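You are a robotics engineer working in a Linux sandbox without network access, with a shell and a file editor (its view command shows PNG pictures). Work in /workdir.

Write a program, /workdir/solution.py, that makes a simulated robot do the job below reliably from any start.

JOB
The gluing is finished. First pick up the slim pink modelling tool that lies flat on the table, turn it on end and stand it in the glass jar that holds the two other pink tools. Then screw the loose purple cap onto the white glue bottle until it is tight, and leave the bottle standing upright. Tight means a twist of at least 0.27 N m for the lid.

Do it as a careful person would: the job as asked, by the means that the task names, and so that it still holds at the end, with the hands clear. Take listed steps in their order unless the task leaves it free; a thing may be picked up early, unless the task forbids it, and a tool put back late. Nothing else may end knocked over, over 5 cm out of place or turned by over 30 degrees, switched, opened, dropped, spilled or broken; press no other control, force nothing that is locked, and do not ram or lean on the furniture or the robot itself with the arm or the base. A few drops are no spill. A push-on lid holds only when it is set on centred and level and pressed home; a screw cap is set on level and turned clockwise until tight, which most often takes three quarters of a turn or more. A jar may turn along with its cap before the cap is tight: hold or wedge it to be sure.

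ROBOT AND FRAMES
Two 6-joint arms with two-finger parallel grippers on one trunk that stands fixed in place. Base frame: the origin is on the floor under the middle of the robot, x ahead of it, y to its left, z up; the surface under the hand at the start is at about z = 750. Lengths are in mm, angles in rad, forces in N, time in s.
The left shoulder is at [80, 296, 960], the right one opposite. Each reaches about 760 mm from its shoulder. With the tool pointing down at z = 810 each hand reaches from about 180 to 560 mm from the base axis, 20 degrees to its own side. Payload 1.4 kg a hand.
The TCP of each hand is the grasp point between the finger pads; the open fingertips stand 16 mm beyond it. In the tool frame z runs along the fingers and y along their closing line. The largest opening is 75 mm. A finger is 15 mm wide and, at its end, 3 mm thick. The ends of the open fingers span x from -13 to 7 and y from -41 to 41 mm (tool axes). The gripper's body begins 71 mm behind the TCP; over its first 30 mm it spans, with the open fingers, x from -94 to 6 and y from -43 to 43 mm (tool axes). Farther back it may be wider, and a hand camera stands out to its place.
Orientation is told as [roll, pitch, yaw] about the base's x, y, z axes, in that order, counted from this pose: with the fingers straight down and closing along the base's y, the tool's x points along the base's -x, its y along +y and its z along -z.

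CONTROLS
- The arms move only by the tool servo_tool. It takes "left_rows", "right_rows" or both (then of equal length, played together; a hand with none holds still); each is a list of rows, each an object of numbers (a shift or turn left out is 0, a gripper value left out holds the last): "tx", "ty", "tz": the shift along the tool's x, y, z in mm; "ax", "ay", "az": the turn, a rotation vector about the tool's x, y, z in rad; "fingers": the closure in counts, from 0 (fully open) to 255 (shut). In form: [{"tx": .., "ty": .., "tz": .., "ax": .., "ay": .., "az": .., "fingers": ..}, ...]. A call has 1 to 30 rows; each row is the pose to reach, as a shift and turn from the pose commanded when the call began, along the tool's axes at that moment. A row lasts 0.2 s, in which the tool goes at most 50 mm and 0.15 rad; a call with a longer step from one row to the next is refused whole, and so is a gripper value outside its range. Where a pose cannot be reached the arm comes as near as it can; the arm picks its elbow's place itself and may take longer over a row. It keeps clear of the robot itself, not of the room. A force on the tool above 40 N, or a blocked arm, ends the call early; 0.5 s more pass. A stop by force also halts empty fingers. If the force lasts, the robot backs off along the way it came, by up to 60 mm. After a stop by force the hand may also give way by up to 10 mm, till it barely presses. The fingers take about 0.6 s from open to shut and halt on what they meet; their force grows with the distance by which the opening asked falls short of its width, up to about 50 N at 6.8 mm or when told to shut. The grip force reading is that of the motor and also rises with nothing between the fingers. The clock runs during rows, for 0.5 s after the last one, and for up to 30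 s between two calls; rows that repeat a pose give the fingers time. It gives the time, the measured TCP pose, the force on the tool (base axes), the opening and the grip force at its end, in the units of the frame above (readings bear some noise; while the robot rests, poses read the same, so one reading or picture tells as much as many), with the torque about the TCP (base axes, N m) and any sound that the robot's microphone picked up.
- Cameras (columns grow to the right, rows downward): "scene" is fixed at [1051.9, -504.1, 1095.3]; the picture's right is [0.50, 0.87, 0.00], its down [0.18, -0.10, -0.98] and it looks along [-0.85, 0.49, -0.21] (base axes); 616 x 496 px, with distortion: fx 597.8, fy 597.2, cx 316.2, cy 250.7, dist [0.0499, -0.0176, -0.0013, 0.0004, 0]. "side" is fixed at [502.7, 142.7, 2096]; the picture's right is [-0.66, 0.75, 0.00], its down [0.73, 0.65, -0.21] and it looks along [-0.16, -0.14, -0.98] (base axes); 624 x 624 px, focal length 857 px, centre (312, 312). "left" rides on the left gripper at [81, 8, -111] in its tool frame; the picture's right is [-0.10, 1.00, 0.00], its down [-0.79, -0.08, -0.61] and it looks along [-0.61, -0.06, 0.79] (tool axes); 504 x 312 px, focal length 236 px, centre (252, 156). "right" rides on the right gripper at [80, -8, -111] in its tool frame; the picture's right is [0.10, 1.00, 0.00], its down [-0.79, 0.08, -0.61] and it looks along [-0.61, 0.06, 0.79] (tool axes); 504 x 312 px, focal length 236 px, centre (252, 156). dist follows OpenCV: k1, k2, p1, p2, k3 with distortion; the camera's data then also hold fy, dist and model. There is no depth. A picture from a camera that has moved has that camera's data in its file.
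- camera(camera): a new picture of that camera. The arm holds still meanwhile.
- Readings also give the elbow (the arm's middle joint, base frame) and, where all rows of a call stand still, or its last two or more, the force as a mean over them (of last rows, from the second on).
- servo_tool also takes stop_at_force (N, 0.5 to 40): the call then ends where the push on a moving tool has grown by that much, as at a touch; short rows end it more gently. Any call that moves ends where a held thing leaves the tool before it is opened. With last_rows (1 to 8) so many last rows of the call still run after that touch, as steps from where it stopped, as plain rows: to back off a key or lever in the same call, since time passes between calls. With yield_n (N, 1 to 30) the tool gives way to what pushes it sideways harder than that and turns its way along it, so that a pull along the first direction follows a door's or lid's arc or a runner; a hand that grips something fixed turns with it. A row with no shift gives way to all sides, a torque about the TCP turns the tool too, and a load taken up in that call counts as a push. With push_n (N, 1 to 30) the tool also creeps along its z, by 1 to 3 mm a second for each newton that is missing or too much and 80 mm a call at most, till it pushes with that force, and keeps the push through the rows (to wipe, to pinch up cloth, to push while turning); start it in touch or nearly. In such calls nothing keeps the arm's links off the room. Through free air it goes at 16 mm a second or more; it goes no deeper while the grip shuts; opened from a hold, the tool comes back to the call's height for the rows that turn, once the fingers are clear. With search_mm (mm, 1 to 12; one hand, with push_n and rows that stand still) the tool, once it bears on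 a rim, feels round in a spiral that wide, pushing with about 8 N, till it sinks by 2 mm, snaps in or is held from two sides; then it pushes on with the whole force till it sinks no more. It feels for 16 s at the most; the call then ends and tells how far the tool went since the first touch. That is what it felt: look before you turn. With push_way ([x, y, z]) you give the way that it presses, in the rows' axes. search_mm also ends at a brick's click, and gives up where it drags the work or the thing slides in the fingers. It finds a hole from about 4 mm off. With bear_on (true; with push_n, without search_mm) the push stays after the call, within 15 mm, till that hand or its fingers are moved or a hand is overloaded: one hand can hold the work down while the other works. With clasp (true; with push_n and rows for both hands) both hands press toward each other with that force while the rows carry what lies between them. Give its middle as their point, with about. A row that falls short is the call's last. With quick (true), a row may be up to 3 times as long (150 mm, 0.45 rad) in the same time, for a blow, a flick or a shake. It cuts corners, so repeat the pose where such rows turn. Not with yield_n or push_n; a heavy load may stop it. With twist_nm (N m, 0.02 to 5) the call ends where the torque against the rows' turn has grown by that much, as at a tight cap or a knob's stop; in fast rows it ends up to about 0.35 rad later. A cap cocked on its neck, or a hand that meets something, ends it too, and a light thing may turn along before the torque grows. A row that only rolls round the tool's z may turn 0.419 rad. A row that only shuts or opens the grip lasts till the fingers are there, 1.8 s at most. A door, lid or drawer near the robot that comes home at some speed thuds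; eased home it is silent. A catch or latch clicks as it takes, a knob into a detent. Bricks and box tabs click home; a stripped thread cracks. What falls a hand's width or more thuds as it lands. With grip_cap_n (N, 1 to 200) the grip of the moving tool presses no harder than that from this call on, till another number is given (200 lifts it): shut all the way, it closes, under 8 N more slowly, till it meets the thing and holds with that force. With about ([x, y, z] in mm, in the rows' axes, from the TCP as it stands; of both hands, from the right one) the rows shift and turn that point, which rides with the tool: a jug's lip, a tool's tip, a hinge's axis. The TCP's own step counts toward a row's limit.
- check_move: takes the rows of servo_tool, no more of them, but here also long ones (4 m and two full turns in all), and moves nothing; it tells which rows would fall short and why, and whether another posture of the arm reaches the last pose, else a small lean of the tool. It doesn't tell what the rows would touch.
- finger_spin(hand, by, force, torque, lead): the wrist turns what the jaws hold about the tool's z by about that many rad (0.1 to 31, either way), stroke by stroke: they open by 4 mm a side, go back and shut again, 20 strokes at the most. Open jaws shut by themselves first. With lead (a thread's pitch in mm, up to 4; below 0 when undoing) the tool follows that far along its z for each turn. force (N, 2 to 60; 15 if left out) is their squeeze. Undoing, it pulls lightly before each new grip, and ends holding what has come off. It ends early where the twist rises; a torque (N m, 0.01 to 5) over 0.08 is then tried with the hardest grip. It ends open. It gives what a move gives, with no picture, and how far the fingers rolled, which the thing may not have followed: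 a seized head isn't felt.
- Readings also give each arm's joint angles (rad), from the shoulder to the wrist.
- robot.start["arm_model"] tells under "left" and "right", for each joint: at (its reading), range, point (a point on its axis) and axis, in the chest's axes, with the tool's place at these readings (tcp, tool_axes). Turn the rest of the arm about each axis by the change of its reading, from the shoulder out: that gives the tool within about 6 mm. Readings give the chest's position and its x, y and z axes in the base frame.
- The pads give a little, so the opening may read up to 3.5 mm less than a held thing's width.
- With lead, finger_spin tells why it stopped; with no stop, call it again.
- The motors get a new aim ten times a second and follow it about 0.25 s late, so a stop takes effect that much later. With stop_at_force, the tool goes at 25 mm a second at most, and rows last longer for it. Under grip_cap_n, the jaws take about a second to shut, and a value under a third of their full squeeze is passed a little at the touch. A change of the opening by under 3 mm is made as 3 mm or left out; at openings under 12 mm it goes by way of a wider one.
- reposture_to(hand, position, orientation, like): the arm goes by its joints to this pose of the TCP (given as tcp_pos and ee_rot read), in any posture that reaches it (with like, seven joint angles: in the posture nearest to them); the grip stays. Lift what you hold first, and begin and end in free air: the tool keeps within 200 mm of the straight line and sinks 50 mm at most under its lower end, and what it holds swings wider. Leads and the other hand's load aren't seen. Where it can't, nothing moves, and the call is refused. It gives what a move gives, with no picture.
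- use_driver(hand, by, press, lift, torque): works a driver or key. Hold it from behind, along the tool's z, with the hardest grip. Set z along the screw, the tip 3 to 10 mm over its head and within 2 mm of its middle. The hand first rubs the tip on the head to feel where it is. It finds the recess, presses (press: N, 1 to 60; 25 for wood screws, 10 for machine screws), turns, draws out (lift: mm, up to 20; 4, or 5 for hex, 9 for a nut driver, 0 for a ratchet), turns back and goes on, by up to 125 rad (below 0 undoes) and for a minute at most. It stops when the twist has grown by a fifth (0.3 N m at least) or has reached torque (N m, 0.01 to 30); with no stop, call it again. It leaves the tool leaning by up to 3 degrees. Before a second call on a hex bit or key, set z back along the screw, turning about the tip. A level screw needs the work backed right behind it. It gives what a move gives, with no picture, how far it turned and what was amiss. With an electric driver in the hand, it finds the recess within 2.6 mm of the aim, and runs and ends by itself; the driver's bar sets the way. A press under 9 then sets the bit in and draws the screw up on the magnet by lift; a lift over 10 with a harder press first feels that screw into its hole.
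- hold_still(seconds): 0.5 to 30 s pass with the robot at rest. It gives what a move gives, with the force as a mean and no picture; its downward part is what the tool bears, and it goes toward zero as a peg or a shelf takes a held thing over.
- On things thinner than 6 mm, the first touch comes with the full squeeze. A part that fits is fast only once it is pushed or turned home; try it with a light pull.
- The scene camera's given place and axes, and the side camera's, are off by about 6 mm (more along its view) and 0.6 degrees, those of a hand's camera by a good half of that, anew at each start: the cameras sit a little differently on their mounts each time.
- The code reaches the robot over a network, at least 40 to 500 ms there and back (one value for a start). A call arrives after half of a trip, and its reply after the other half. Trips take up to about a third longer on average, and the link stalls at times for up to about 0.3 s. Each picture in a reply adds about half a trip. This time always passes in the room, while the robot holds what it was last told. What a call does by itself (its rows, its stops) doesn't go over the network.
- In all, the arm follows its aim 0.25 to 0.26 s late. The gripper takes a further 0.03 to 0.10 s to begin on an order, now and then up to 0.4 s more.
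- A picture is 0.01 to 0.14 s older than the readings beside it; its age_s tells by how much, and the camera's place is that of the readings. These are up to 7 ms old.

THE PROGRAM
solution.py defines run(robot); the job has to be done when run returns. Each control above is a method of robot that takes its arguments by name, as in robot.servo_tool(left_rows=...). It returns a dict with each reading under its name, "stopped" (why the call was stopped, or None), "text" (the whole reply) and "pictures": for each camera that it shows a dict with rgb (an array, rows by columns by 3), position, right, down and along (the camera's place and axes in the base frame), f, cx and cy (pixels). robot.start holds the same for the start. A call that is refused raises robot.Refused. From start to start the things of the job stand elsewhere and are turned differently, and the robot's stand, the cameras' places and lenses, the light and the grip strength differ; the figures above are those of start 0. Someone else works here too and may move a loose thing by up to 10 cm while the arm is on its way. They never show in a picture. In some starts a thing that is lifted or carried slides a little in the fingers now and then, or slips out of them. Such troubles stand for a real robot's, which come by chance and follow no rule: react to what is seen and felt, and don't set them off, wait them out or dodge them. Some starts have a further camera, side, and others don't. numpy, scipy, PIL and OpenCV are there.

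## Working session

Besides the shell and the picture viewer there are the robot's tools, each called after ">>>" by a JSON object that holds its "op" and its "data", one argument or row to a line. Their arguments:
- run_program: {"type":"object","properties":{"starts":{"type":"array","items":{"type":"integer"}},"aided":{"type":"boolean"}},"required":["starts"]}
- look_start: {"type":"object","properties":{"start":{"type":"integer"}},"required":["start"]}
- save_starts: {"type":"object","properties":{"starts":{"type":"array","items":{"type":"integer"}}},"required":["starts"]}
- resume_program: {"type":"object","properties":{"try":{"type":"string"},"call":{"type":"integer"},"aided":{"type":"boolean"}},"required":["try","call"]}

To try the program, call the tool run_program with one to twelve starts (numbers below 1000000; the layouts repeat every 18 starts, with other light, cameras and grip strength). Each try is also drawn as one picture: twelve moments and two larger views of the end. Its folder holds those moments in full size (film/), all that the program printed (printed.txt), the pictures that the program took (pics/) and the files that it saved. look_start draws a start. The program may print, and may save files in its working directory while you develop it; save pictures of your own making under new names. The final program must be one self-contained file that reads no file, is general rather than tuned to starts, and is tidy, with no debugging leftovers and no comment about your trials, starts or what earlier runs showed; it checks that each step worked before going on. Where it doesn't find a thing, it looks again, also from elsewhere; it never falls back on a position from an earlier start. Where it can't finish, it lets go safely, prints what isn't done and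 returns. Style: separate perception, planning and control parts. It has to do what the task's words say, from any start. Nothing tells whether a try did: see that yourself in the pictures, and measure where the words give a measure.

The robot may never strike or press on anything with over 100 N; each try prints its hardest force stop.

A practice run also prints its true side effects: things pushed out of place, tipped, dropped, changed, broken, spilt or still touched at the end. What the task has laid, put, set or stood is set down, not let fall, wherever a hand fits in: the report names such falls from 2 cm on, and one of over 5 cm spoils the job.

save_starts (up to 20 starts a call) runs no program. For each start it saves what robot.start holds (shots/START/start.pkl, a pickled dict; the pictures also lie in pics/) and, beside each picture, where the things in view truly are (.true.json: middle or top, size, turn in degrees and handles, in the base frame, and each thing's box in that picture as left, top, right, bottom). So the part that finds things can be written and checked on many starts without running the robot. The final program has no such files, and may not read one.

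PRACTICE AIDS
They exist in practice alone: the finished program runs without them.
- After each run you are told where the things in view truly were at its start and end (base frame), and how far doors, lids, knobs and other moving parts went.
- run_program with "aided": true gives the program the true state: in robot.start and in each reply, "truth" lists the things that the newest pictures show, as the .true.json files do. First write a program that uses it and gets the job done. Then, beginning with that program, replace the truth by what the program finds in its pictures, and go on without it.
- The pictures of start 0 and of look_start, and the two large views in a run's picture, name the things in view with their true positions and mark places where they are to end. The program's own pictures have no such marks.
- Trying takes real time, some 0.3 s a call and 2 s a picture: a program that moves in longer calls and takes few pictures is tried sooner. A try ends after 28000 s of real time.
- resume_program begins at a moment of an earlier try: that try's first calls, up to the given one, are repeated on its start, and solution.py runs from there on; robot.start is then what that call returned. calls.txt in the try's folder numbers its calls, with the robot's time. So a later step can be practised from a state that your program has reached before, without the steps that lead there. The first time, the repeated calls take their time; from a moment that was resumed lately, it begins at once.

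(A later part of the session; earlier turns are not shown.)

```bash
cd /workdir && cat src/25_scene.py src/30_space.py src/35_plans.py
```

```text
class Scene:
    """What is known of the table: the job's things, and the heights of all else."""

    def __init__(self, views):
        self.tool, self.jar = find_tool(views), find_jar(views)
        self.cap, self.bottle = find_cap(views), find_bottle(views)
        self.capped = self.bottle is not None and is_capped(views, self.bottle)
        self.top = table_top(views)
        heights = np.where(ndimage.binary_dilation(self.top, iterations=4), height_map(views), TABLE_Z)
        self.jar_tools, self.jar_tips = np.zeros((2, 0, 3))
        if self.jar is not None:
            self.jar_tools = jar_contents(views, self.jar)
            tips = within(self.jar, 50) & (heights > self.jar[2] + 22)
            self.jar_tips = (GRID + heights[..., None] * UP)[tips] - self.jar
        rest = self.top.copy()
        for place, radius in ((self.jar, 50), (self.cap, 26), (self.bottle, 38)):
            if place is not None:
                fringe = within(place, radius + 7) & (heights > TABLE_Z + 70) & (place is self.bottle)
                heights[within(place, radius) | fringe] = TABLE_Z
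                rest &= ~within(place, radius)
        if self.tool is not None:
            for place in self.tool.at(np.arange(-82, 83, 4)):
                rest &= ~within(place, 12.5)
        raised = large_parts(heights > TABLE_Z + 6, 7) & (heights > TABLE_Z + LITTER_HEIGHT)
        self.clutter = np.where(raised, heights, litter_heights(views, rest))

    def heights(self, without=""):
        """The map of heights with the job's standing things drawn in."""
        columns = []
        if self.jar is not None:
            columns += [(self.jar + 4 * UP, JAR_RADIUS)] + [(self.jar + tip, 3) for tip in self.jar_tips]
        if self.cap is not None and "cap" not in without:
            columns.append((self.cap + CAP_HEIGHT * UP, CAP_RADIUS))
        if self.bottle is not None and "bottle" not in without:
            columns += [(self.bottle + rise * UP, radius) for rise, radius in BOTTLE_OUTLINE]
        heights = self.clutter.copy()
        for top, radius in columns:
            heights = np.maximum(heights, within(top, radius) * top[2])
        return heights

    def bare_room(self, without=""):
        """How far each cell is from anything that is not bare table, in mm."""
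        return ndimage.distance_transform_edt(self.top & (self.heights(without) <= TABLE_Z), CELL) - CELL / 2


def within(place, radius):
    """The cells round a place."""
    return np.hypot(GRID[..., 0] - place[0], GRID[..., 1] - place[1]) <= radius


def read_map(values, points):
    cells = (np.asarray(points)[..., :2] - GRID[0, 0, :2]) / CELL
    return ndimage.map_coordinates(values, np.moveaxis(cells, -1, 0), order=1)
# ---------------------------------------------------------------------------
# Planning: the shapes of the arms, the free space, and routes through it
# ---------------------------------------------------------------------------

def beads(a, b, radius, step):
    """Spheres (x, y, z, r) strung from a to b."""
    a, b = np.array(a, float), np.array(b, float)
    share = np.linspace(0, 1, int(np.ceil(np.linalg.norm(b - a) / step)) + 1)[:, None]
    return np.c_[a + share * (b - a), np.full(len(share), radius)]


# the finger on the +y side when shut: at each z, how far it reaches along -x and along +y
FINGER = np.vstack([beads([7, y, z], [back, y, z], 0, 12)
                    for z, back, thick in [(16, -10, 3), (6, -17, 4), (-5, -26, 7), (-15, -37, 10), (-25, -48, 14),
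                                           (-33, -59, 18), (-41, -72, 23), (-49, -100, 29), (-66, -100, 29)]
                    for y in (0, thick)])
HAND_BODY = np.vstack([beads([-84, y, -78], [-4, y, -78], 14, 16) for y in (-33, -11, 11, 33)]
                      + [beads([-44, 0, -100], [-44, 0, -180], 30, 16), [[-82, 0, -102, 19]]])
NOTHING = np.zeros((0, 4))


def fingers(gap):
    finger = FINGER + [0, gap / 2, 0, 0]
    return np.vstack([finger, finger * [1, -1, 1, 1]])


class Body:
    """An arm, its hand and the hand's load as spheres that ride on the links."""

    def __init__(self, arm, gap, load=NOTHING):
        chain, box = arm.chain, arm.camera.world([0, 0, -11])
        self.arm, self.loaded = arm, len(load) > 0
        self.hand = np.vstack([load, fingers(gap), HAND_BODY, [[*box, 19]], beads([-16, 0, -130], box, 6, 12)])
        motor = chain.home.world(chain.wrist) + chain.axes[4] * chain.signs[4] * 52
        parts = {5: np.c_[chain.home.world(self.hand[:, :3]), self.hand[:, 3]],
                 3: np.vstack([[[*motor, 41]], beads(chain.points[3], motor, 36, 30)]),
                 2: np.vstack([[[*chain.points[3], 46]], beads(chain.points[2], chain.points[3], 38, 35)])}
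        spheres = np.vstack(list(parts.values()))
        self.centres, self.radii = spheres[:, :3], spheres[:, 3]
        self.joint = np.repeat(list(parts), [len(part) for part in parts.values()])
        self.tips = np.flatnonzero((self.hand[:, 2] > -20) | (np.arange(len(self.hand)) < len(load)))

    def at(self, path):
        """The spheres' centres for each set of joint angles."""
        chain, params, path = self.arm.chain, self.arm.params, np.array(path)
        angles = path + self.arm.offsets(path, params) - chain.q0
        centres = np.repeat(self.centres[None], len(path), 0)
        for j in reversed(range(6)):
            R, end = Rotation.from_rotvec(-angles[:, j, None] * chain.axes[j]).as_matrix(), (self.joint >= j).sum()
            centres[:, :end] = (centres[:, :end] - chain.points[j]) @ R + chain.points[j]
        return centres + params[6:9]

    def spheres(self, q):
        return np.c_[self.at([q])[0], self.radii]


def sphere_gap(a, b):
    return float((cdist(a[:, :3], b[:, :3]) - a[:, 3:] - b[:, 3]).min())


class Space:
    """Distances to whatever stands on the table, and to the spheres of the other arm."""

    def __init__(self, heights, spheres=NOTHING):
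        solid = (LEVELS <= heights[..., None]) & (heights[..., None] > TABLE_Z)
        for x, y, z, radius in spheres:
            rows, columns = np.nonzero(within((x, y), radius + CELL))
            centres = GRID[rows, columns, None] + LEVELS[:, None] * UP
            solid[rows, columns] |= np.linalg.norm(centres - [x, y, z], axis=2) < max(radius - CELL / 2, CELL)
        self.field = ndimage.distance_transform_edt(~solid, CELL).astype(np.float32) - CELL / 2

    def distances(self, points):
        cells = np.maximum((points - GRID[0, 0] - TABLE_Z * UP) / CELL, [-1, -1, 0])
        return ndimage.map_coordinates(self.field, np.moveaxis(cells, -1, 0), order=1, cval=200.0)

    def gaps(self, body, path, touching=False):
        """The least room round a body for each set of joint angles; `touching` tips may be on the table."""
        return self.least_gaps(body, body.at(path), touching)

    def least_gaps(self, body, centres, touching=False):
        heights = centres[..., 2] - TABLE_Z
        heights[:, body.tips] += 200 * touching
        return (np.minimum(self.distances(centres), heights) - body.radii).min(1)

    def room(self, body, poses, touching=False):
        """The least room at some hand poses; very negative where the arm does not reach one."""
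        path = []
        for pose in poses:
            path.append(body.arm.solve(pose))
            if body.arm.slack(path[-1]) < 0.04:
                return -999.0
        return float(self.gaps(body, path, touching).min())


LEVERS = np.array([450, 450, 350, 250, 200, 130])     # about how far the hand goes for each joint's rad


def filled(corners, step=9.0):
    """Joint angles at short steps through some corners."""
    return np.vstack([np.linspace(a, b, 2 + int(np.linalg.norm((b - a) * LEVERS) / step))[1:]
                      for a, b in zip(corners, corners[1:])])


def route(body, space, start, goal, wanted=32.0):
    """Corners of a short and low way in joint space that keeps well clear of everything, or None."""
    def cost(vias):
        corners = np.vstack([start, vias, goal])
        centres = body.at(filled(corners))
        lack, heights = (wanted - space.least_gaps(body, centres)).clip(0), centres[:, 0, 2]
        length = np.linalg.norm(np.diff(corners, axis=0) * LEVERS, axis=1).sum()
        return length + 3 * heights.max() + (lack ** 3).sum() / 60 + 3 * lack.max() ** 2

    if not body.loaded and space.gaps(body, filled([start, goal])).min() > wanted:
        return [goal]
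    lowest, highest = (body.arm.chain.limits + [0.05, -0.05]).T
    lowest[2] = 0.5
    guesses = [start + np.outer(shares, goal - start) - np.outer([0.7, 1, 1, 0.7], lift) * size
               for shares in ([0, 0.2, 0.8, 1], [0.2, 0.4, 0.6, 0.8]) for size in (0, 0.12, 0.25, 0.45)
               for lift in ([0, 1, 0, 0, 0, 0], [0, 1, -0.4, -0.6, 0, 0])]
    best, vias = min(((cost(v), v) for v in np.clip(guesses, lowest, highest)), key=lambda pair: pair[0])
    random = np.random.default_rng(0)
    for spread in np.geomspace(45, 5, 1500 if body.loaded else 350):
        change = random.normal(size=6) * (random.random(6) < 0.6) * spread / LEVERS
        trial = np.clip(vias + np.outer(random.random(4) < 0.4, change), lowest, highest)
        if (value := cost(trial)) < best:
            best, vias = value, trial
    ends, least = space.gaps(body, [start, goal]).min(), space.gaps(body, filled([start, *vias, goal])).min()
    return [*vias, goal] if least > min(ends - 3, 6) else None
# ---------------------------------------------------------------------------
# Planning: where to look from
# ---------------------------------------------------------------------------

# bearing from the arm's base toward the other side, radius, height, outward tilt, twist, finger gap
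SURVEY = [(-8, 280, 1025, 6, 0, 75), (-5, 370, 1030, 14, 15, 75), (-2, 430, 1040, 20, 60, 75),
          (8, 430, 1040, 20, 100, 75), (20, 440, 1030, 18, 108, 0), (28, 470, 1035, 22, 70, 0),
          (22, 370, 1025, 13, 45, 0), (16, 290, 1020, 6, 15, 0), (18, 220, 1020, 2, -5, 0),
          (42, 260, 1020, 4, 0, 0), (36, 360, 1030, 14, 0, 0), (42, 440, 1030, 19, -15, 0),
          (52, 470, 1030, 22, -65, 0), (56, 430, 1030, 15, -105, 0), (40, 470, 1035, 22, -105, 0),
          (22, 440, 1035, 20, -100, 0)]
PARKED = (-22, 260, 1070, 18, 0)


def posture(arm, bearing, radius, z, tilt, twist):
    """Joint angles for a hand pose told about the arm's own base, alike for both sides."""
    inward = -np.sign(arm.chain.base[1])
    az = inward * np.radians(bearing)
    R = hand_axes(az, np.radians(tilt)) @ turn([0, 0, -inward * np.radians(twist)])
    return arm.solve(Pose(at_height(arm.chain.base + radius * heading(az), z), R))


def straight(arm, a, b, step=10.0):
    """Joint angles along a straight move, or None if it leaves the arm's range."""
    path = [arm.solve(a.toward(b, share)) for share in np.linspace(0, 1, 2 + int(a.distance(b, 150) / step))[1:]]
    return None if any(q is None or abs(arm.chain.clip(q) - q).max() > 0.1 for q in path) else path


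def sees(camera, space, target):
    """Whether a point is in the part of the picture that shut fingers leave free, with nothing before it."""
    x, y, depth = camera.local(target)
    framed = abs(x) < 0.8 * depth and -0.5 * depth < y < min(1.2 * abs(x) - 0.3 * depth, 0.25 * depth)
    return framed and space.distances(np.linspace(camera.p, target + 45 * unit(camera.p - target), 25)).min() > 3


def viewpoints(body, space, targets, count):
    """Joint angles from which a hand's camera sees some points, close by and from different sides."""
    arm, found, chosen = body.arm, [], []
    for bearing, radius, tilt, twist in product(range(-15, 60, 8), range(240, 520, 45), (2, 22), range(-110, 111, 22)):
        q = posture(arm, bearing, radius, 1030, tilt + (radius - 235) / 11, twist)
        if arm.slack(q) > 0.05:
            camera = arm.camera_pose(q)
            offset = camera.p - np.mean(targets, 0)
            if unit(offset)[2] < 0.8 and all(sees(camera, space, t) for t in targets) and space.gaps(body, [q])[0] > 32:
                found.append((q, offset))

    def worth(index):
        offset = found[index][1]
        return min([0.5] + [np.linalg.norm(unit(offset) - unit(other)) for _, other in chosen]) / np.linalg.norm(offset)

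    while found and len(chosen) < count:
        chosen.append(found.pop(max(range(len(found)), key=worth)))
    return sorted((q for q, _ in chosen), key=lambda q: q[5])
```

```bash
cd /workdir && cat src/36_toolplans.py src/37_capplans.py
```

```text
# ---------------------------------------------------------------------------
# Planning: the modelling tool
# ---------------------------------------------------------------------------

TOOL_GAP = 23.0             # opening of the fingers round the tool
LAYING_GAP = 17.0           # and to let go of it on the table
TOOL_END_GRIP = 36.0        # how far from its middle the tool is held to stand it in the jar
HOVER = 40.0                # height from which a hand goes straight down to a grip
JAR_HOVER = 30.0            # and from which it goes down to where the tool hangs over the jar
AMPLE = 12.0                # more room than this is no better


class ToolGrip:
    """A way to hold the lying tool: the hand's body toward one end, and its camera toward the other."""

    def __init__(self, way, along, pitch, roll):
        self.way, self.along, self.pitch, self.roll = way, along, pitch, roll      # both angles in degrees

    def pose(self, rod, rise=0.0):
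        axis = self.way * rod.axis
        R = turn(np.radians(self.roll) * axis) @ hand_axes(azimuth(axis), np.radians(self.pitch))
        lowest = (fingers(2 * TOOL_RADIUS)[:, :3] @ R[2]).min()
        return Pose.placing([-1.5, 0, 12], rod.at(self.way * self.along), R).shifted(
            (rise - lowest - TOOL_RADIUS + R[2] @ [-1.5, 0, 12]) * UP)

    def held(self, rod):
        """The tool in the hand's frame, its axis toward the short end."""
        return Rod(rod.centre, self.way * rod.axis).seen_from(self.pose(rod))

    def room(self, body, space, rod):
        return space.room(body, [self.pose(rod, rise) for rise in (HOVER, 0)], touching=True)


def tool_spheres(held):
    return beads(*held.at([-TOOL_LENGTH / 2, TOOL_LENGTH / 2]), TOOL_RADIUS, 10)


def jar_slot(scene):
    """A nearly upright place in the jar that is clear of the other tools and leans away from them."""
    others = cKDTree(np.vstack([scene.jar_tools, [0, 0, 999]]))
    slots = []
    for bearing, swing in product(np.radians(np.arange(0, 360, 10)), np.radians([-30, 30])):
        foot, neck = 16 * heading(bearing) - (JAR_HEIGHT - 6) * UP, 18 * heading(bearing + swing)
        distances = others.query(np.linspace(foot, neck, 12)[2:])[0].clip(1, 18)
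        slots.append((np.mean(distances ** -2), foot, neck))
    _, foot, neck = min(slots, key=first)
    return Rod(scene.jar + foot + TOOL_LENGTH / 2 * unit(neck - foot), neck - foot)


def holding(held, rod, yaw):
    """The hand pose, pointing toward `yaw`, that has the held tool at a nearly upright place."""
    def frame(axis, ahead):
        side = unit(np.cross(axis, ahead))
        return np.array([axis, side, np.cross(axis, side)]).T
    return Pose.placing(held.centre, rod.centre, frame(rod.axis, heading(yaw)) @ frame(held.axis, UP).T)


def plan_insertion(arm, space, scene, held, slot):
    """Room, and the hand's poses over the jar, down in it, and drawn back from it."""
    body, best = Body(arm, TOOL_GAP), (-999.0, None)
    body.radii[body.tips] = -30                # the fingertips are meant to come close to the rim
    sunk = holding(held, slot, 0).world(FINGER[FINGER[:, 2] > -30, :3])[:, 2].min() - (scene.jar[2] + 9)
    place = Rod(slot.at(max(-sunk, 0)), slot.axis)
    entry = scene.jar + 0.4 * at_height(slot.centre - scene.jar, 0) + 24 * UP
    radial = azimuth(scene.jar - arm.chain.base)
    for swing in np.radians(np.arange(-50, 51, 10)):
        down = holding(held, place, radial + swing)
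        over = down.shifted(entry - place.at(-TOOL_LENGTH / 2))
        back = down.shifted(-65 * heading(radial + swing) + 12 * UP)
        room = space.room(body, [over.toward(down, share) for share in (1, 0, 0.3, 0.6)]
                          + [back, over.shifted(JAR_HOVER * UP)])
        best = max(best, (min(room, 30) - 6 * abs(swing), (over, down, back)), key=first)
    return best


def first(pair):
    return pair[0]


def end_grips(arm, space, scene):
    """Grips near either end of the tool, each with what it costs at the jar."""
    grips, slot = [], jar_slot(scene)
    for pitch in (-14, -9, -3, 3):
        held = ToolGrip(1, TOOL_END_GRIP, pitch, 0).held(scene.tool)
        cost = max(AMPLE + 6 - plan_insertion(arm, space, scene, held, slot)[0], 0)
        grips += [(cost + abs(roll) / 8, ToolGrip(way, TOOL_END_GRIP, pitch, roll))
                  for way, roll in product((1, -1), (0, -6, 6, -12, 12)) if cost < 25]
    least = min((cost for cost, _ in grips), default=0)
    return [(cost - least, grip) for cost, grip in grips]


def middle_grips():
    """Grips that only serve to move the tool, each with a cost for how awkward it is."""
    rolls = (0, -6, 6, -12, 12, -20, 20, -28, 28)
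    return [(abs(along) / 25 + abs(pitch) / 8 + roll ** 2 / 75, ToolGrip(way, along, pitch, roll))
            for way, along, pitch, roll in product((1, -1), range(-36, 25, 6), (-10, 0, 10, 20, 30, 45), rolls)]


def laying_places(scene, rods, shifts, swings):
    """Bare places for the tool, shifted and swung (in degrees) from some rods, as (effort, room, place)."""
    bare, places = scene.bare_room(), []
    for rod, x, y, swing in product(rods, shifts, shifts, np.radians(swings)):
        place = Rod(rod.centre + [x, y, 0], heading(azimuth(rod.axis) + swing))
        room = read_map(bare, place.at(np.linspace(-80, 80, 41))).min() - TOOL_RADIUS
        if room > 2:
            way, turned = apart(place.centre, scene.tool.centre), wrap(azimuth(place.axis) - azimuth(scene.tool.axis))
            places.append((way / 40 + max(way - 110, 0) / 20 + 3 * abs(turned), room, place))
    return sorted(places, key=lambda row: row[0] - min(row[1], AMPLE))[:600]


def plan_tool(arm, scene, enough):
    """The grip to take; and, if the tool cannot be taken by an end where it lies, how and where to lay it down."""
    space, taking_body, laying_body = Space(scene.heights()), Body(arm, TOOL_GAP), Body(arm, LAYING_GAP)
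    ends = end_grips(arm, space, scene)

    def rate(grips, rod, body=taking_body):
        return [(min(grip.room(body, space, rod), AMPLE) - cost, grip) for cost, grip in grips]

    def best(grips, rod, body=taking_body):
        return max(rate(grips, rod, body), key=first, default=(-999.0, None))

    def best_places(count, *search):
        rated = []
        for effort, room, place in laying_places(scene, *search):
            stretch = max(apart(place.centre, arm.chain.base) - 500, 0) / 15
            rated.append((min(room, best(ends, place)[0]) - effort - stretch, place))
        return sorted(rated, key=first)[-count:]

    plans = [(*best(ends, scene.tool), None)]
    if plans[0][0] < enough:
        takes = sorted(rate(middle_grips(), scene.tool), key=first)[-25:]
        rough = best_places(20, [scene.tool], range(-150, 151, 10), range(-90, 91, 10))
        places = rough + best_places(30, [place for _, place in rough], (-4, 0, 4), (-4, 0, 4))
        for (worth, place), (taking, grip) in product(places, takes):
            lays = [(abs(roll) / 8, ToolGrip(grip.way, grip.along, grip.pitch, roll)) for roll in (0, -6, 6, -12, 12)]
            laying, lay = best(lays, place, laying_body)
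            marks = [worth, taking, laying]
            plans.append((min(marks) + np.mean(marks) / 4, grip, (lay, place)))
            DBG[id(plans[-1][2])] = marks
    worth, grip, relay = max(plans, key=first)
    DBG['plan'] = plans[0][0], worth, *DBG.get(id(relay),[])
    return (grip, relay) if worth > -4 else (None, None)
# ---------------------------------------------------------------------------
# Planning: the cap and the bottle
# ---------------------------------------------------------------------------

CAP_GAP, BOTTLE_GAP = 42.0, 70.0        # openings of the fingers round the cap and round the bottle
PINCH = np.array([-1.0, 0.0, 9.0])      # the point between the fingers that lies on the cap's axis
CAP_HOVER = 30.0                        # height from which the hand goes straight down to the cap on the bottle
CAP_ASIDE = 26.0                        # how far aside the held cap lets the camera see the bottle's mouth
RIM_ASIDE = 6.0                         # how far aside it is sure to land on the rim
CAP_LOAD = np.array([[*PINCH, CAP_RADIUS + 2]])
DABS = np.vstack([ring(0 * UP, 1.2 * k, 1 + 5 * k) for k in range(4)])      # where to try for the neck
YAWS = np.radians(np.arange(-180, 180, 5))


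def cap_grip(foot, yaw, pitch):
    """The hand's pose round an upright cap, with the fingertips just short of its underside."""
    R = hand_axes(yaw, pitch)
    reach = ((FINGER[:, :3] - PINCH) @ -R[2]).max()
    return Pose.placing(PINCH, foot + (reach + 2.5) * UP, R)


def yaw_rooms(body, space, foot, pitch, rises, aside=0.0, others=NOTHING):
    """For each yaw of a grip on the cap: the room round the hand at some heights over it, and the wrist's roll."""
    rooms, rolls = np.full(len(YAWS), -999.0), np.zeros(len(YAWS))
    for i, yaw in enumerate(YAWS):
        poses = [cap_grip(foot + rise * UP + aside * heading(yaw), yaw, pitch) for rise in rises]
        rooms[i] = space.room(body, poses, touching=True)
        if rooms[i] > -999:
            q = body.arm.solve(poses[0])
            rolls[i] = q[5]
            if len(others) and rooms[i] > -5:
                rooms[i] = min(rooms[i], sphere_gap(body.spheres(q), others))
    return rooms, rolls


def plan_pick(arm, scene):
    """The pitch and yaw with which to take the cap, and the yaw with which to set it on."""
    body, plans = Body(arm, CAP_GAP), []
    round_cap, round_bottle = Space(scene.heights("cap")), Space(scene.heights("cap bottle"))
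    for pitch in np.radians([0, -10, 10, -20, 20, -30, 30, -40, 40]):
        taking = yaw_rooms(body, round_cap, scene.cap, pitch, (0, HOVER, 2.5 * HOVER))[0]
        setting = np.minimum(yaw_rooms(body, round_bottle, scene.bottle, pitch, (-CAP_SUNK, 20))[0],
                             yaw_rooms(body, round_bottle, scene.bottle, pitch, (20,), CAP_ASIDE)[0])
        for i in taking.argsort()[-6:]:
            worths = setting.clip(None, 25) - 2 * abs(wrap(YAWS - YAWS[i]))
            room = min(taking[i], setting.max())
            if room > -3:
                worth = min(room, 22) + worths.max() / 5 - 12 * abs(pitch)
                plans.append((worth, (pitch, YAWS[i], YAWS[worths.argmax()])))
    DBG['pick'] = max(plans, key=first, default=(-99,))[0]
    return max(plans, key=first, default=(0, None))[1]


class Stroke:
    """A clockwise sweep of the hand round the cap."""

    def __init__(self, pitch, yaw, sweep):
        self.pitch, self.yaw, self.sweep = pitch, yaw, sweep

    def pose(self, foot, turned=0.0):
        return cap_grip(foot, self.yaw - turned, self.pitch)


def plan_stroke(body, space, foot, pitches, sweeps, others=NOTHING):
    """Room, worth and the best stroke of one of some pitches and sweeps (both in degrees)."""
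    plans = []
    for pitch in np.radians(pitches):
        rooms, rolls = yaw_rooms(body, space, foot, pitch, (0,), others=others)
        starts = np.minimum(rooms, yaw_rooms(body, space, foot, pitch, (CAP_HOVER,))[0])
        for i, sweep in product(np.flatnonzero(starts > -20), sweeps):
            passed = (i - np.arange(sweep // 5 + 1)) % len(YAWS)
            if abs(np.diff(rolls[passed])).max() < 0.5:
                room = min(starts[i], rooms[passed].min())
                worth = min(room, 18) + 6 * np.log(sweep / max(sweeps)) - 6 * abs(pitch)
                plans.append((worth, room, Stroke(pitch, YAWS[i], np.radians(sweep))))
    return max(plans, key=first, default=(-999.0, -999.0, None))


class Hold:
    """A way for a nearly level hand to take the bottle round its body."""

    def __init__(self, yaw, tilt, height):
        self.yaw, self.R, self.height = yaw, hand_axes(yaw, np.pi / 2 - tilt), height

    def pose(self, mouth):
        return Pose.placing([-2, 0, 6], mouth + (self.height - BOTTLE_HEIGHT) * UP, self.R)

    def way_in(self, mouth):
        """Poses from well above and behind the bottle to the hold."""
        return [self.pose(mouth).shifted(rise * UP - back * heading(self.yaw))
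                for rise, back in ((130, 80), (75, 65), (35, 50), (12, 28), (0, 0))]


def standing_places(scene):
    """Places for the bottle's mouth, each with the effort of getting it there."""
    bare, places = scene.bare_room("cap bottle"), []
    room = ndimage.distance_transform_edt(scene.heights("cap bottle") < TABLE_Z + LITTER_HEIGHT, CELL) - CELL / 2
    for x, y in product(np.arange(-144, 145, 8), repeat=2):
        place, length = scene.bottle + [x, y, 0], np.hypot(x, y)
        way = read_map(room, np.linspace(scene.bottle, place, 15)) - BOTTLE_RADIUS
        if length == 0 or read_map(bare, place[None])[0] > BOTTLE_RADIUS + 3 and way.min() > min(way[0] - 1, 7):
            places.append((2 * (length > 0) + length / 50, place))
    return places


def best_holds(body, space, scene):
    """The best holds on the bottle at any of its places, as (worth, room, place, hold)."""
    holds = []
    for effort, place in standing_places(scene):
        radial, rated = azimuth(place - body.arm.chain.base), []
        for swing, (tilt, height) in product(np.arange(-21, 36, 7), ((8, 96), (14, 85), (20, 76), (24, 70))):
            hold = Hold(radial + np.radians(swing), np.radians(tilt), height)
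            room = space.room(body, [hold.pose(place)])
            if room > 0:
                room = min(room, space.room(body, hold.way_in(place)))
            if room > -3:
                rated.append((min(room, 18) - effort - max(tilt - 20, 0) * 1.5, room, place, hold))
        holds += sorted(rated, key=first)[-3:]
    return sorted(holds, key=first)[-120:]


def plan_tightening(holder, turner, scene):
    """Where to stand the bottle, how one arm holds it there, and the stroke of the other."""
    space, plans = Space(scene.heights("cap bottle")), []
    holding_body, turning_body = Body(holder, BOTTLE_GAP), Body(turner, CAP_GAP)
    for worth, room, place, hold in best_holds(holding_body, space, scene):
        others = holding_body.spheres(holder.solve(hold.pose(place)))
        turning, turn_room, stroke = plan_stroke(turning_body, space, place - CAP_SUNK * UP,
                                                 (-20, -30, -40, -50), (20, 30, 45, 60), others)
        if stroke is not None:
            way = [stroke.pose(mouth - CAP_SUNK * UP) for mouth in np.linspace(scene.bottle, place, 6)]
            least = min(room, turn_room, space.room(turning_body, way + [way[0].shifted(CAP_HOVER * UP)]))
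            plans.append((worth + turning + 2 * min(least, 18), least, (place, hold, stroke)))
            DBG[id(plans[-1][2])] = room, turn_room, least
    _, room, plan = max(plans, key=first, default=(0, -999.0, None))
    DBG['tight'] = DBG.get(id(plan))
    return plan if room > -3 else None
```

```bash
cd /workdir && cat src/40_control.py src/50_job.py
```

```text
# ---------------------------------------------------------------------------
# Control: one arm
# ---------------------------------------------------------------------------

FRICTION = np.array([3, 10, 7, 5, 3, 5]) / 1000      # how far each joint trails its aim, in rad
STIFFNESS = np.array([80, 80, 80, 10, 10, 10.0])     # N m per rad


class Setback(Exception):
    """A step did not go as planned."""


def need(thing, complaint):
    """Pass on what is there or true; anything else is a setback."""
    if thing is None or isinstance(thing, (bool, np.bool_)) and not thing:
        raise Setback(complaint)
    return thing


class Link:
    """The robot, with its latest readings."""

    def __init__(self, robot):
        self.robot, self.readings = robot, dict(robot.start)

    def call(self, control, **arguments):
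        try:
            reply = getattr(self.robot, control)(**arguments)
        except self.robot.Refused as refusal:
            raise Setback(f"a call was refused: {refusal}") from refusal
        self.readings.update(reply)
        return reply


def camera_place(picture):
    axes = np.array([picture["right"], picture["down"], picture["along"]]).T
    return Pose(picture["position"], Rotation.from_matrix(axes).as_matrix())


class Hand:
    """Moves one arm in true (calibrated) coordinates and takes its pictures."""

    def __init__(self, link, name):
        self.link, self.name = link, name
        self.command = self.read_pose()
        camera = camera_place(link.robot.start["pictures"][name])
        self.arm = Arm(name, link.robot.start, Pose(self.command.local(camera.p), self.command.R.T @ camera.R))
        self.load = NOTHING                              # spheres of what the fingers hold
        self.contact, self.press = np.zeros(3), 0.0      # where the hand bears down, and how hard
        self.sag, self.touching = np.zeros(6), False     # how far the joints hang from their aim in free air
        self.way_out = []                                # poses that lead out of a tight place

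    def read(self, key):
        return self.link.readings[f"{self.name}_{key}"]

    def read_pose(self):
        return Pose(self.read("tcp_pos"),
                    Rotation.from_euler("xyz", self.read("ee_rot")).as_matrix() @ POINTING_DOWN)

    def _joints(self, nominal):
        q = self.arm.chain.inverse(nominal)
        return np.array(self.read("joint angles"))[JOINTS] if q is None else q

    @property
    def q(self):
        return self._joints(self.read_pose())

    @property
    def aim(self):
        """The joint angles last commanded."""
        return self._joints(self.command)

    @property
    def pose(self):
        return self.arm.pose(self.q)

    @property
    def gap(self):
        return self.read("finger_gap")

    @property
    def twist(self):
        """The torque on the hand about the vertical."""
        return self.read("torque")[2]

    @property
    def body(self):
        return Body(self.arm, self.gap, self.load)

    @property
    def spheres(self):
        return self.body.spheres(self.q)

    def _send(self, poses, gap=None, **options):
        """Play nominal poses as rows."""
        for index in range(0, len(poses), 30):
            batch, rows = poses[index:index + 30], []
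            for pose in batch:
                step = np.r_[self.command.local(pose.p), rotvec(self.command.R.T @ pose.R)]
                rows.append(dict(zip(("tx", "ty", "tz", "ax", "ay", "az"), map(float, step))))
                if gap is not None:
                    rows[-1]["fingers"] = float(np.clip(255 - 3.33 * gap, 0, 255) if gap < 75 else 0)
            reply = self.link.call("servo_tool", **{self.name + "_rows": rows}, **options)
            if reply["stopped"] or "out of reach" in reply["text"]:
                self.command, self.press = self.read_pose(), 0.0
                need(not reply["stopped"], f"the {self.name} arm was {reply['stopped']}")
                need(self.command.distance(poses[-1], 83) < 14, f"the {self.name} arm does not reach a pose")
                return
            self.command = batch[-1]

    def _strain(self, q, press):
        """How far the aim must lie past the joints for the fingers to press down with a force."""
        pose, points, axes = self.arm.links(q)
        return np.cross(axes, pose.world(self.contact) - points) @ (-press * UP) / 1000 / STIFFNESS

    def follow(self, path, speed=140.0, rest=1, press=0.0, **options):
        """Go through joint angles at up to `speed` mm/s, leading each joint by its friction."""
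        chain, q = self.arm.chain, self.q
        corners = np.array([q, *path])
        marks = np.r_[0, np.cumsum([chain.travel(a, b) + 1e-6 for a, b in zip(corners, corners[1:])])]
        count = max(int(marks[-1] / (0.2 * speed)) + (4 if marks[-1] > 12 else 1), int(abs(press - self.press) / 2))
        pace = np.minimum(np.minimum(np.arange(count) + 1.0, 0.7 * np.arange(count, 0, -1) - 0.3), 2.5)
        lead, poses = self.aim - q - self._strain(q, self.press), []
        if not self.touching:
            self.sag = lead - lead.clip(-FRICTION, FRICTION)
        for share in np.cumsum(pace) / pace.sum():
            previous, q = q, np.array([np.interp(share * marks[-1], marks, joint) for joint in corners.T])
            bias = self.sag * np.exp(-share * marks[-1] / 150)
            lead = (lead + 3 * (q - previous)).clip(bias - FRICTION, bias + FRICTION)
            aim = q + lead + self._strain(q, self.press + share * (press - self.press))
            poses.append(chain.forward(chain.clip(aim)))
        self.press, self.touching = press, False
        self._send(poses + poses[-1:] * rest, **options)

    def line(self, *targets, speed=60.0, **options):
        """Go straight from pose to pose."""
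        parts = [straight(self.arm, a, b) for a, b in zip((self.pose,) + targets, targets)]
        need(None not in parts, f"the {self.name} arm does not reach a pose")
        self.follow(sum(parts, []), speed, **options)

    def settle(self, target, within=1.0, **options):
        """Go straight to a pose and work off what the soft joints leave of the way."""
        for _ in range(5):
            if self.pose.distance(target, 83) < within:
                break
            self.line(target, speed=40, **options)

    def probe(self, *targets):
        """Go through some poses and down to the last; tells whether the hand stays short of it, bearing on something."""
        self.line(*targets, speed=25, rest=2)
        self.touching = True
        return self.pose.p[2] > targets[-1].p[2] + 2.3

    def touch_down(self, target, beyond):
        """Go down to a pose and at most `beyond` mm on; tells whether the hand met something."""
        for depth in np.arange(3, beyond + 1, 3):
            height = self.pose.p[2]
            if self.probe(target.shifted(-depth * UP)) and self.pose.p[2] > height - 1.5:
                return True
        return False

    def withdraw(self):
        poses, self.way_out = self.way_out, []
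        if poses:
            self.line(*poses)

    def travel(self, goal, space, **options):
        """Go to joint angles or to a pose, round everything that is in the way."""
        self.withdraw()
        goal = need(self.arm.solve(goal) if isinstance(goal, Pose) else goal, f"the {self.name} arm does not reach a pose")
        path = route(self.body, space, self.q, goal)
        if path is None:
            self.line(self.pose.shifted(HOVER * UP))
            path = need(route(self.body, space, self.q, goal), f"the {self.name} arm finds no clear way")
        self.follow(path, 110 if len(self.load) else 140, **options)

    def open(self, gap):
        self.load = NOTHING
        self._send([self.command] * 3, gap=gap)

    def close(self, force):
        self._send([self.command] * 6, gap=0, grip_cap_n=force)

    def holds(self, width):
        return -4 < self.gap - width < 3

    def check_grip(self, width, thing):
        need(self.holds(width), f"the {thing} is not in the {self.name} hand")

    def look(self):
        picture = self.link.robot.camera(camera=self.name)["pictures"][self.name]
        camera, mount = camera_place(picture), self.arm.camera
        return View(picture, self.arm, self._joints(Pose.placing(mount.p, camera.p, camera.R @ mount.R.T)), self.gap)
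# ---------------------------------------------------------------------------
# Control: the job
# ---------------------------------------------------------------------------

SURVEY_SHIFTS = (0, 0, 5, -5, 2, -3, 7, -7, 0)      # one for each attempt at a step, in degrees round the shoulders
RUNNING_PRESS = 22.0        # N on the cap, which keeps the bottle from turning with it at first
FIRST_TURN = 3.2            # rad that the cap is turned at least before the bottle is held
BOTTLE_LIFT = 16.0          # how high the bottle is carried
TIGHT_TWIST = 0.46          # N m, with a margin for the friction in the readings


def sure(fit, least, thing):
    """The result of a fit, if its quality is good enough."""
    found, quality = fit
    log('  fit', thing, float(quality))
    return need(found if quality > least else None, f"the {thing} is not seen where it should be")


def confirmed(expected, fit, least, thing):
    """The same for a thing that must still be about where it was."""
    found = sure(fit, least, thing)
    need(apart(found, expected) < 16, f"the {thing} has moved")
    return found


class Bench:
    """Both hands, and what they know of the table."""

    def __init__(self, robot):
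        self.link = Link(robot)
        self.left, self.right = Hand(self.link, "left"), Hand(self.link, "right")
        self.scene = None

    def space(self, hand, without=""):
        other = self.left if hand is self.right else self.right
        return Space(self.scene.heights(without), other.spheres)

    def rise(self):
        for hand in (self.right, self.left):
            base = hand.arm.chain.base
            drawn_in = Pose(at_height(base + 240 * heading(azimuth(hand.pose.p - base)), 1020), hand.pose.R)
            hand.follow([hand.arm.solve(drawn_in), posture(hand.arm, *PARKED)])

    def park(self, hand):
        hand.travel(posture(hand.arm, *PARKED), self.space(hand))

    def park_both(self):
        self.park(self.right)
        self.park(self.left)

    def survey(self, shift):
        """Look at the whole table with both hands, from and back to where they park."""
        views = []
        for hand in (self.right, self.left):
            for bearing, *stance, gap in SURVEY:
                hand.follow([posture(hand.arm, bearing + shift, *stance)], gap=gap, rest=2)
                views.append(hand.look())
            hand.follow([posture(hand.arm, *PARKED)])
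        if self.scene is None:
            need(calibrate(views) > 400, "the hands' pictures do not agree")
        self.scene = Scene(views)

    def look_at(self, hand, targets, count):
        """Views of some points from several sides."""
        space, views = self.space(hand), []
        for q in viewpoints(hand.body, space, targets, count):
            hand.travel(q, space, rest=2)
            views.append(hand.look())
        return views


class ToolStep:
    """The right hand stands the modelling tool in the jar; the left hand watches."""

    goal = "the modelling tool does not stand in the jar"

    def __init__(self, bench):
        self.bench, self.hand = bench, bench.right
        self.held = self.origin = None
        self.at_jar = False              # whether the tool was still in the fingers over the jar's mouth

    def done(self):
        return self.at_jar and self.bench.scene.tool is None

    def attempt(self):
        scene = self.bench.scene
        need(scene.tool, "the tool is not found")
        need(scene.jar, "the jar is not found")
        self.at_jar = False
        for enough in (6, 0, -3):
            grip, relay = plan_tool(self.hand.arm, scene, enough)
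            log('plan', np.array(DBG['plan']), grip and np.r_[grip.way, grip.along, grip.pitch, grip.roll], relay and np.r_[(relay[1].centre - scene.tool.centre)[:2], np.degrees(azimuth(relay[1].axis) - azimuth(scene.tool.axis))])
            drift = self.take(need(grip, "there is no room to take the tool"))
            if relay is None:
                return self.insert()
            grip, place = relay
            self.lay(grip, Rod(place.centre + drift, place.axis))
        raise Setback("there is no room to take the tool by an end")

    def let_go(self):
        if len(self.hand.load) and self.hand.holds(2 * TOOL_RADIUS):
            self.lay(*self.origin)
        elif self.hand.gap < TOOL_GAP:
            self.hand.open(TOOL_GAP)

    def take(self, grip):
        """Pick the tool up; gives how far from its place on the map this hand saw it."""
        hand, scene = self.hand, self.bench.scene
        mapped = scene.tool
        hand.travel(grip.pose(mapped, HOVER), self.bench.space(hand), gap=TOOL_GAP)
        for rise in (HOVER, 18):
            hand.settle(grip.pose(scene.tool, rise), 2.5)
            scene.tool = sure(fit_tool([hand.look()], scene.tool, [np.cross(UP, scene.tool.axis)], 10, 15), 0.85, "tool")
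            hand.way_out = [grip.pose(scene.tool, HOVER)]
        hand.settle(grip.pose(scene.tool, 10), 1.5)
        hand.touch_down(grip.pose(scene.tool), 12)
        log('down', hand.pose.p - grip.pose(scene.tool).p, hand.read('wrist_force'))
        hand.close(30)
        log('closed', hand.gap, hand.pose.p - grip.pose(scene.tool).p)
        hand.check_grip(2 * TOOL_RADIUS, "tool")
        self.held, self.origin = grip.held(scene.tool), (grip, scene.tool)
        hand.load = tool_spheres(self.held)
        hand.withdraw()
        hand.check_grip(2 * TOOL_RADIUS, "tool")
        return scene.tool.centre - mapped.centre

    def lay(self, grip, place):
        hand = self.hand
        hand.travel(grip.pose(place, HOVER), self.bench.space(hand))
        hand.check_grip(2 * TOOL_RADIUS, "tool")
        hand.way_out = [grip.pose(place, HOVER)]
        hand.settle(grip.pose(place, 15), 2)
        hand.touch_down(grip.pose(place), 12)
        hand.open(LAYING_GAP)
        hand.withdraw()
        self.bench.scene.tool = place

    def insert(self):
        bench, hand, scene = self.bench, self.hand, self.bench.scene
        space = bench.space(hand)
        room, poses = plan_insertion(hand.arm, space, scene, self.held, jar_slot(scene))
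        log('insertion room', float(room))
        over, down, back = need(poses if room > -4 else None, "there is no room at the jar")
        hand.travel(over.shifted(JAR_HOVER * UP), space)
        hand.settle(over, 2)
        hand.check_grip(2 * TOOL_RADIUS, "tool")
        self.at_jar = True
        tip_error, body_error = self.aiming_errors()
        over, down, back = over.shifted(-tip_error), down.shifted(-body_error), back.shifted(-body_error)
        hand.settle(over, 1.5)
        hand.way_out = [over, over.shifted(JAR_HOVER * UP)]
        hand.line(over.toward(down, 0.93), speed=35)
        hand.touch_down(down, 9)
        log('in', hand.pose.p - down.p, hand.read('wrist_force'))
        hand.check_grip(2 * TOOL_RADIUS, "tool")
        need(hand.pose.p[2] < down.p[2] + 12, "the tool does not go down in the jar")
        hand.open(TOOL_GAP + 8)
        hand.way_out = [back]

    def aiming_errors(self):
        """How far the other hand sees the tool's tip and body from where they should hang over the jar."""
        bench, scene, pose = self.bench, self.bench.scene, self.hand.pose
        rod = self.held.out_of(pose)
        views = bench.look_at(bench.left, [scene.jar, rod.centre - 15 * UP], 3)
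        self.hand.check_grip(2 * TOOL_RADIUS, "tool")
        jar = confirmed(scene.jar, fit_jar(views, scene.jar, (24, 24, 4)), 0.26, "jar")
        seen = sure(fit_tool(views, rod, [pose.R[:, 2], pose.R[:, 1]], 18), 0.6, "tool")
        tip, body = (seen.at(along) - rod.at(along) - (jar - scene.jar) for along in (-TOOL_LENGTH / 2, -25))
        log('errors', tip, body, jar - scene.jar)
        return tip, at_height(body, min(body[2], 4))
```

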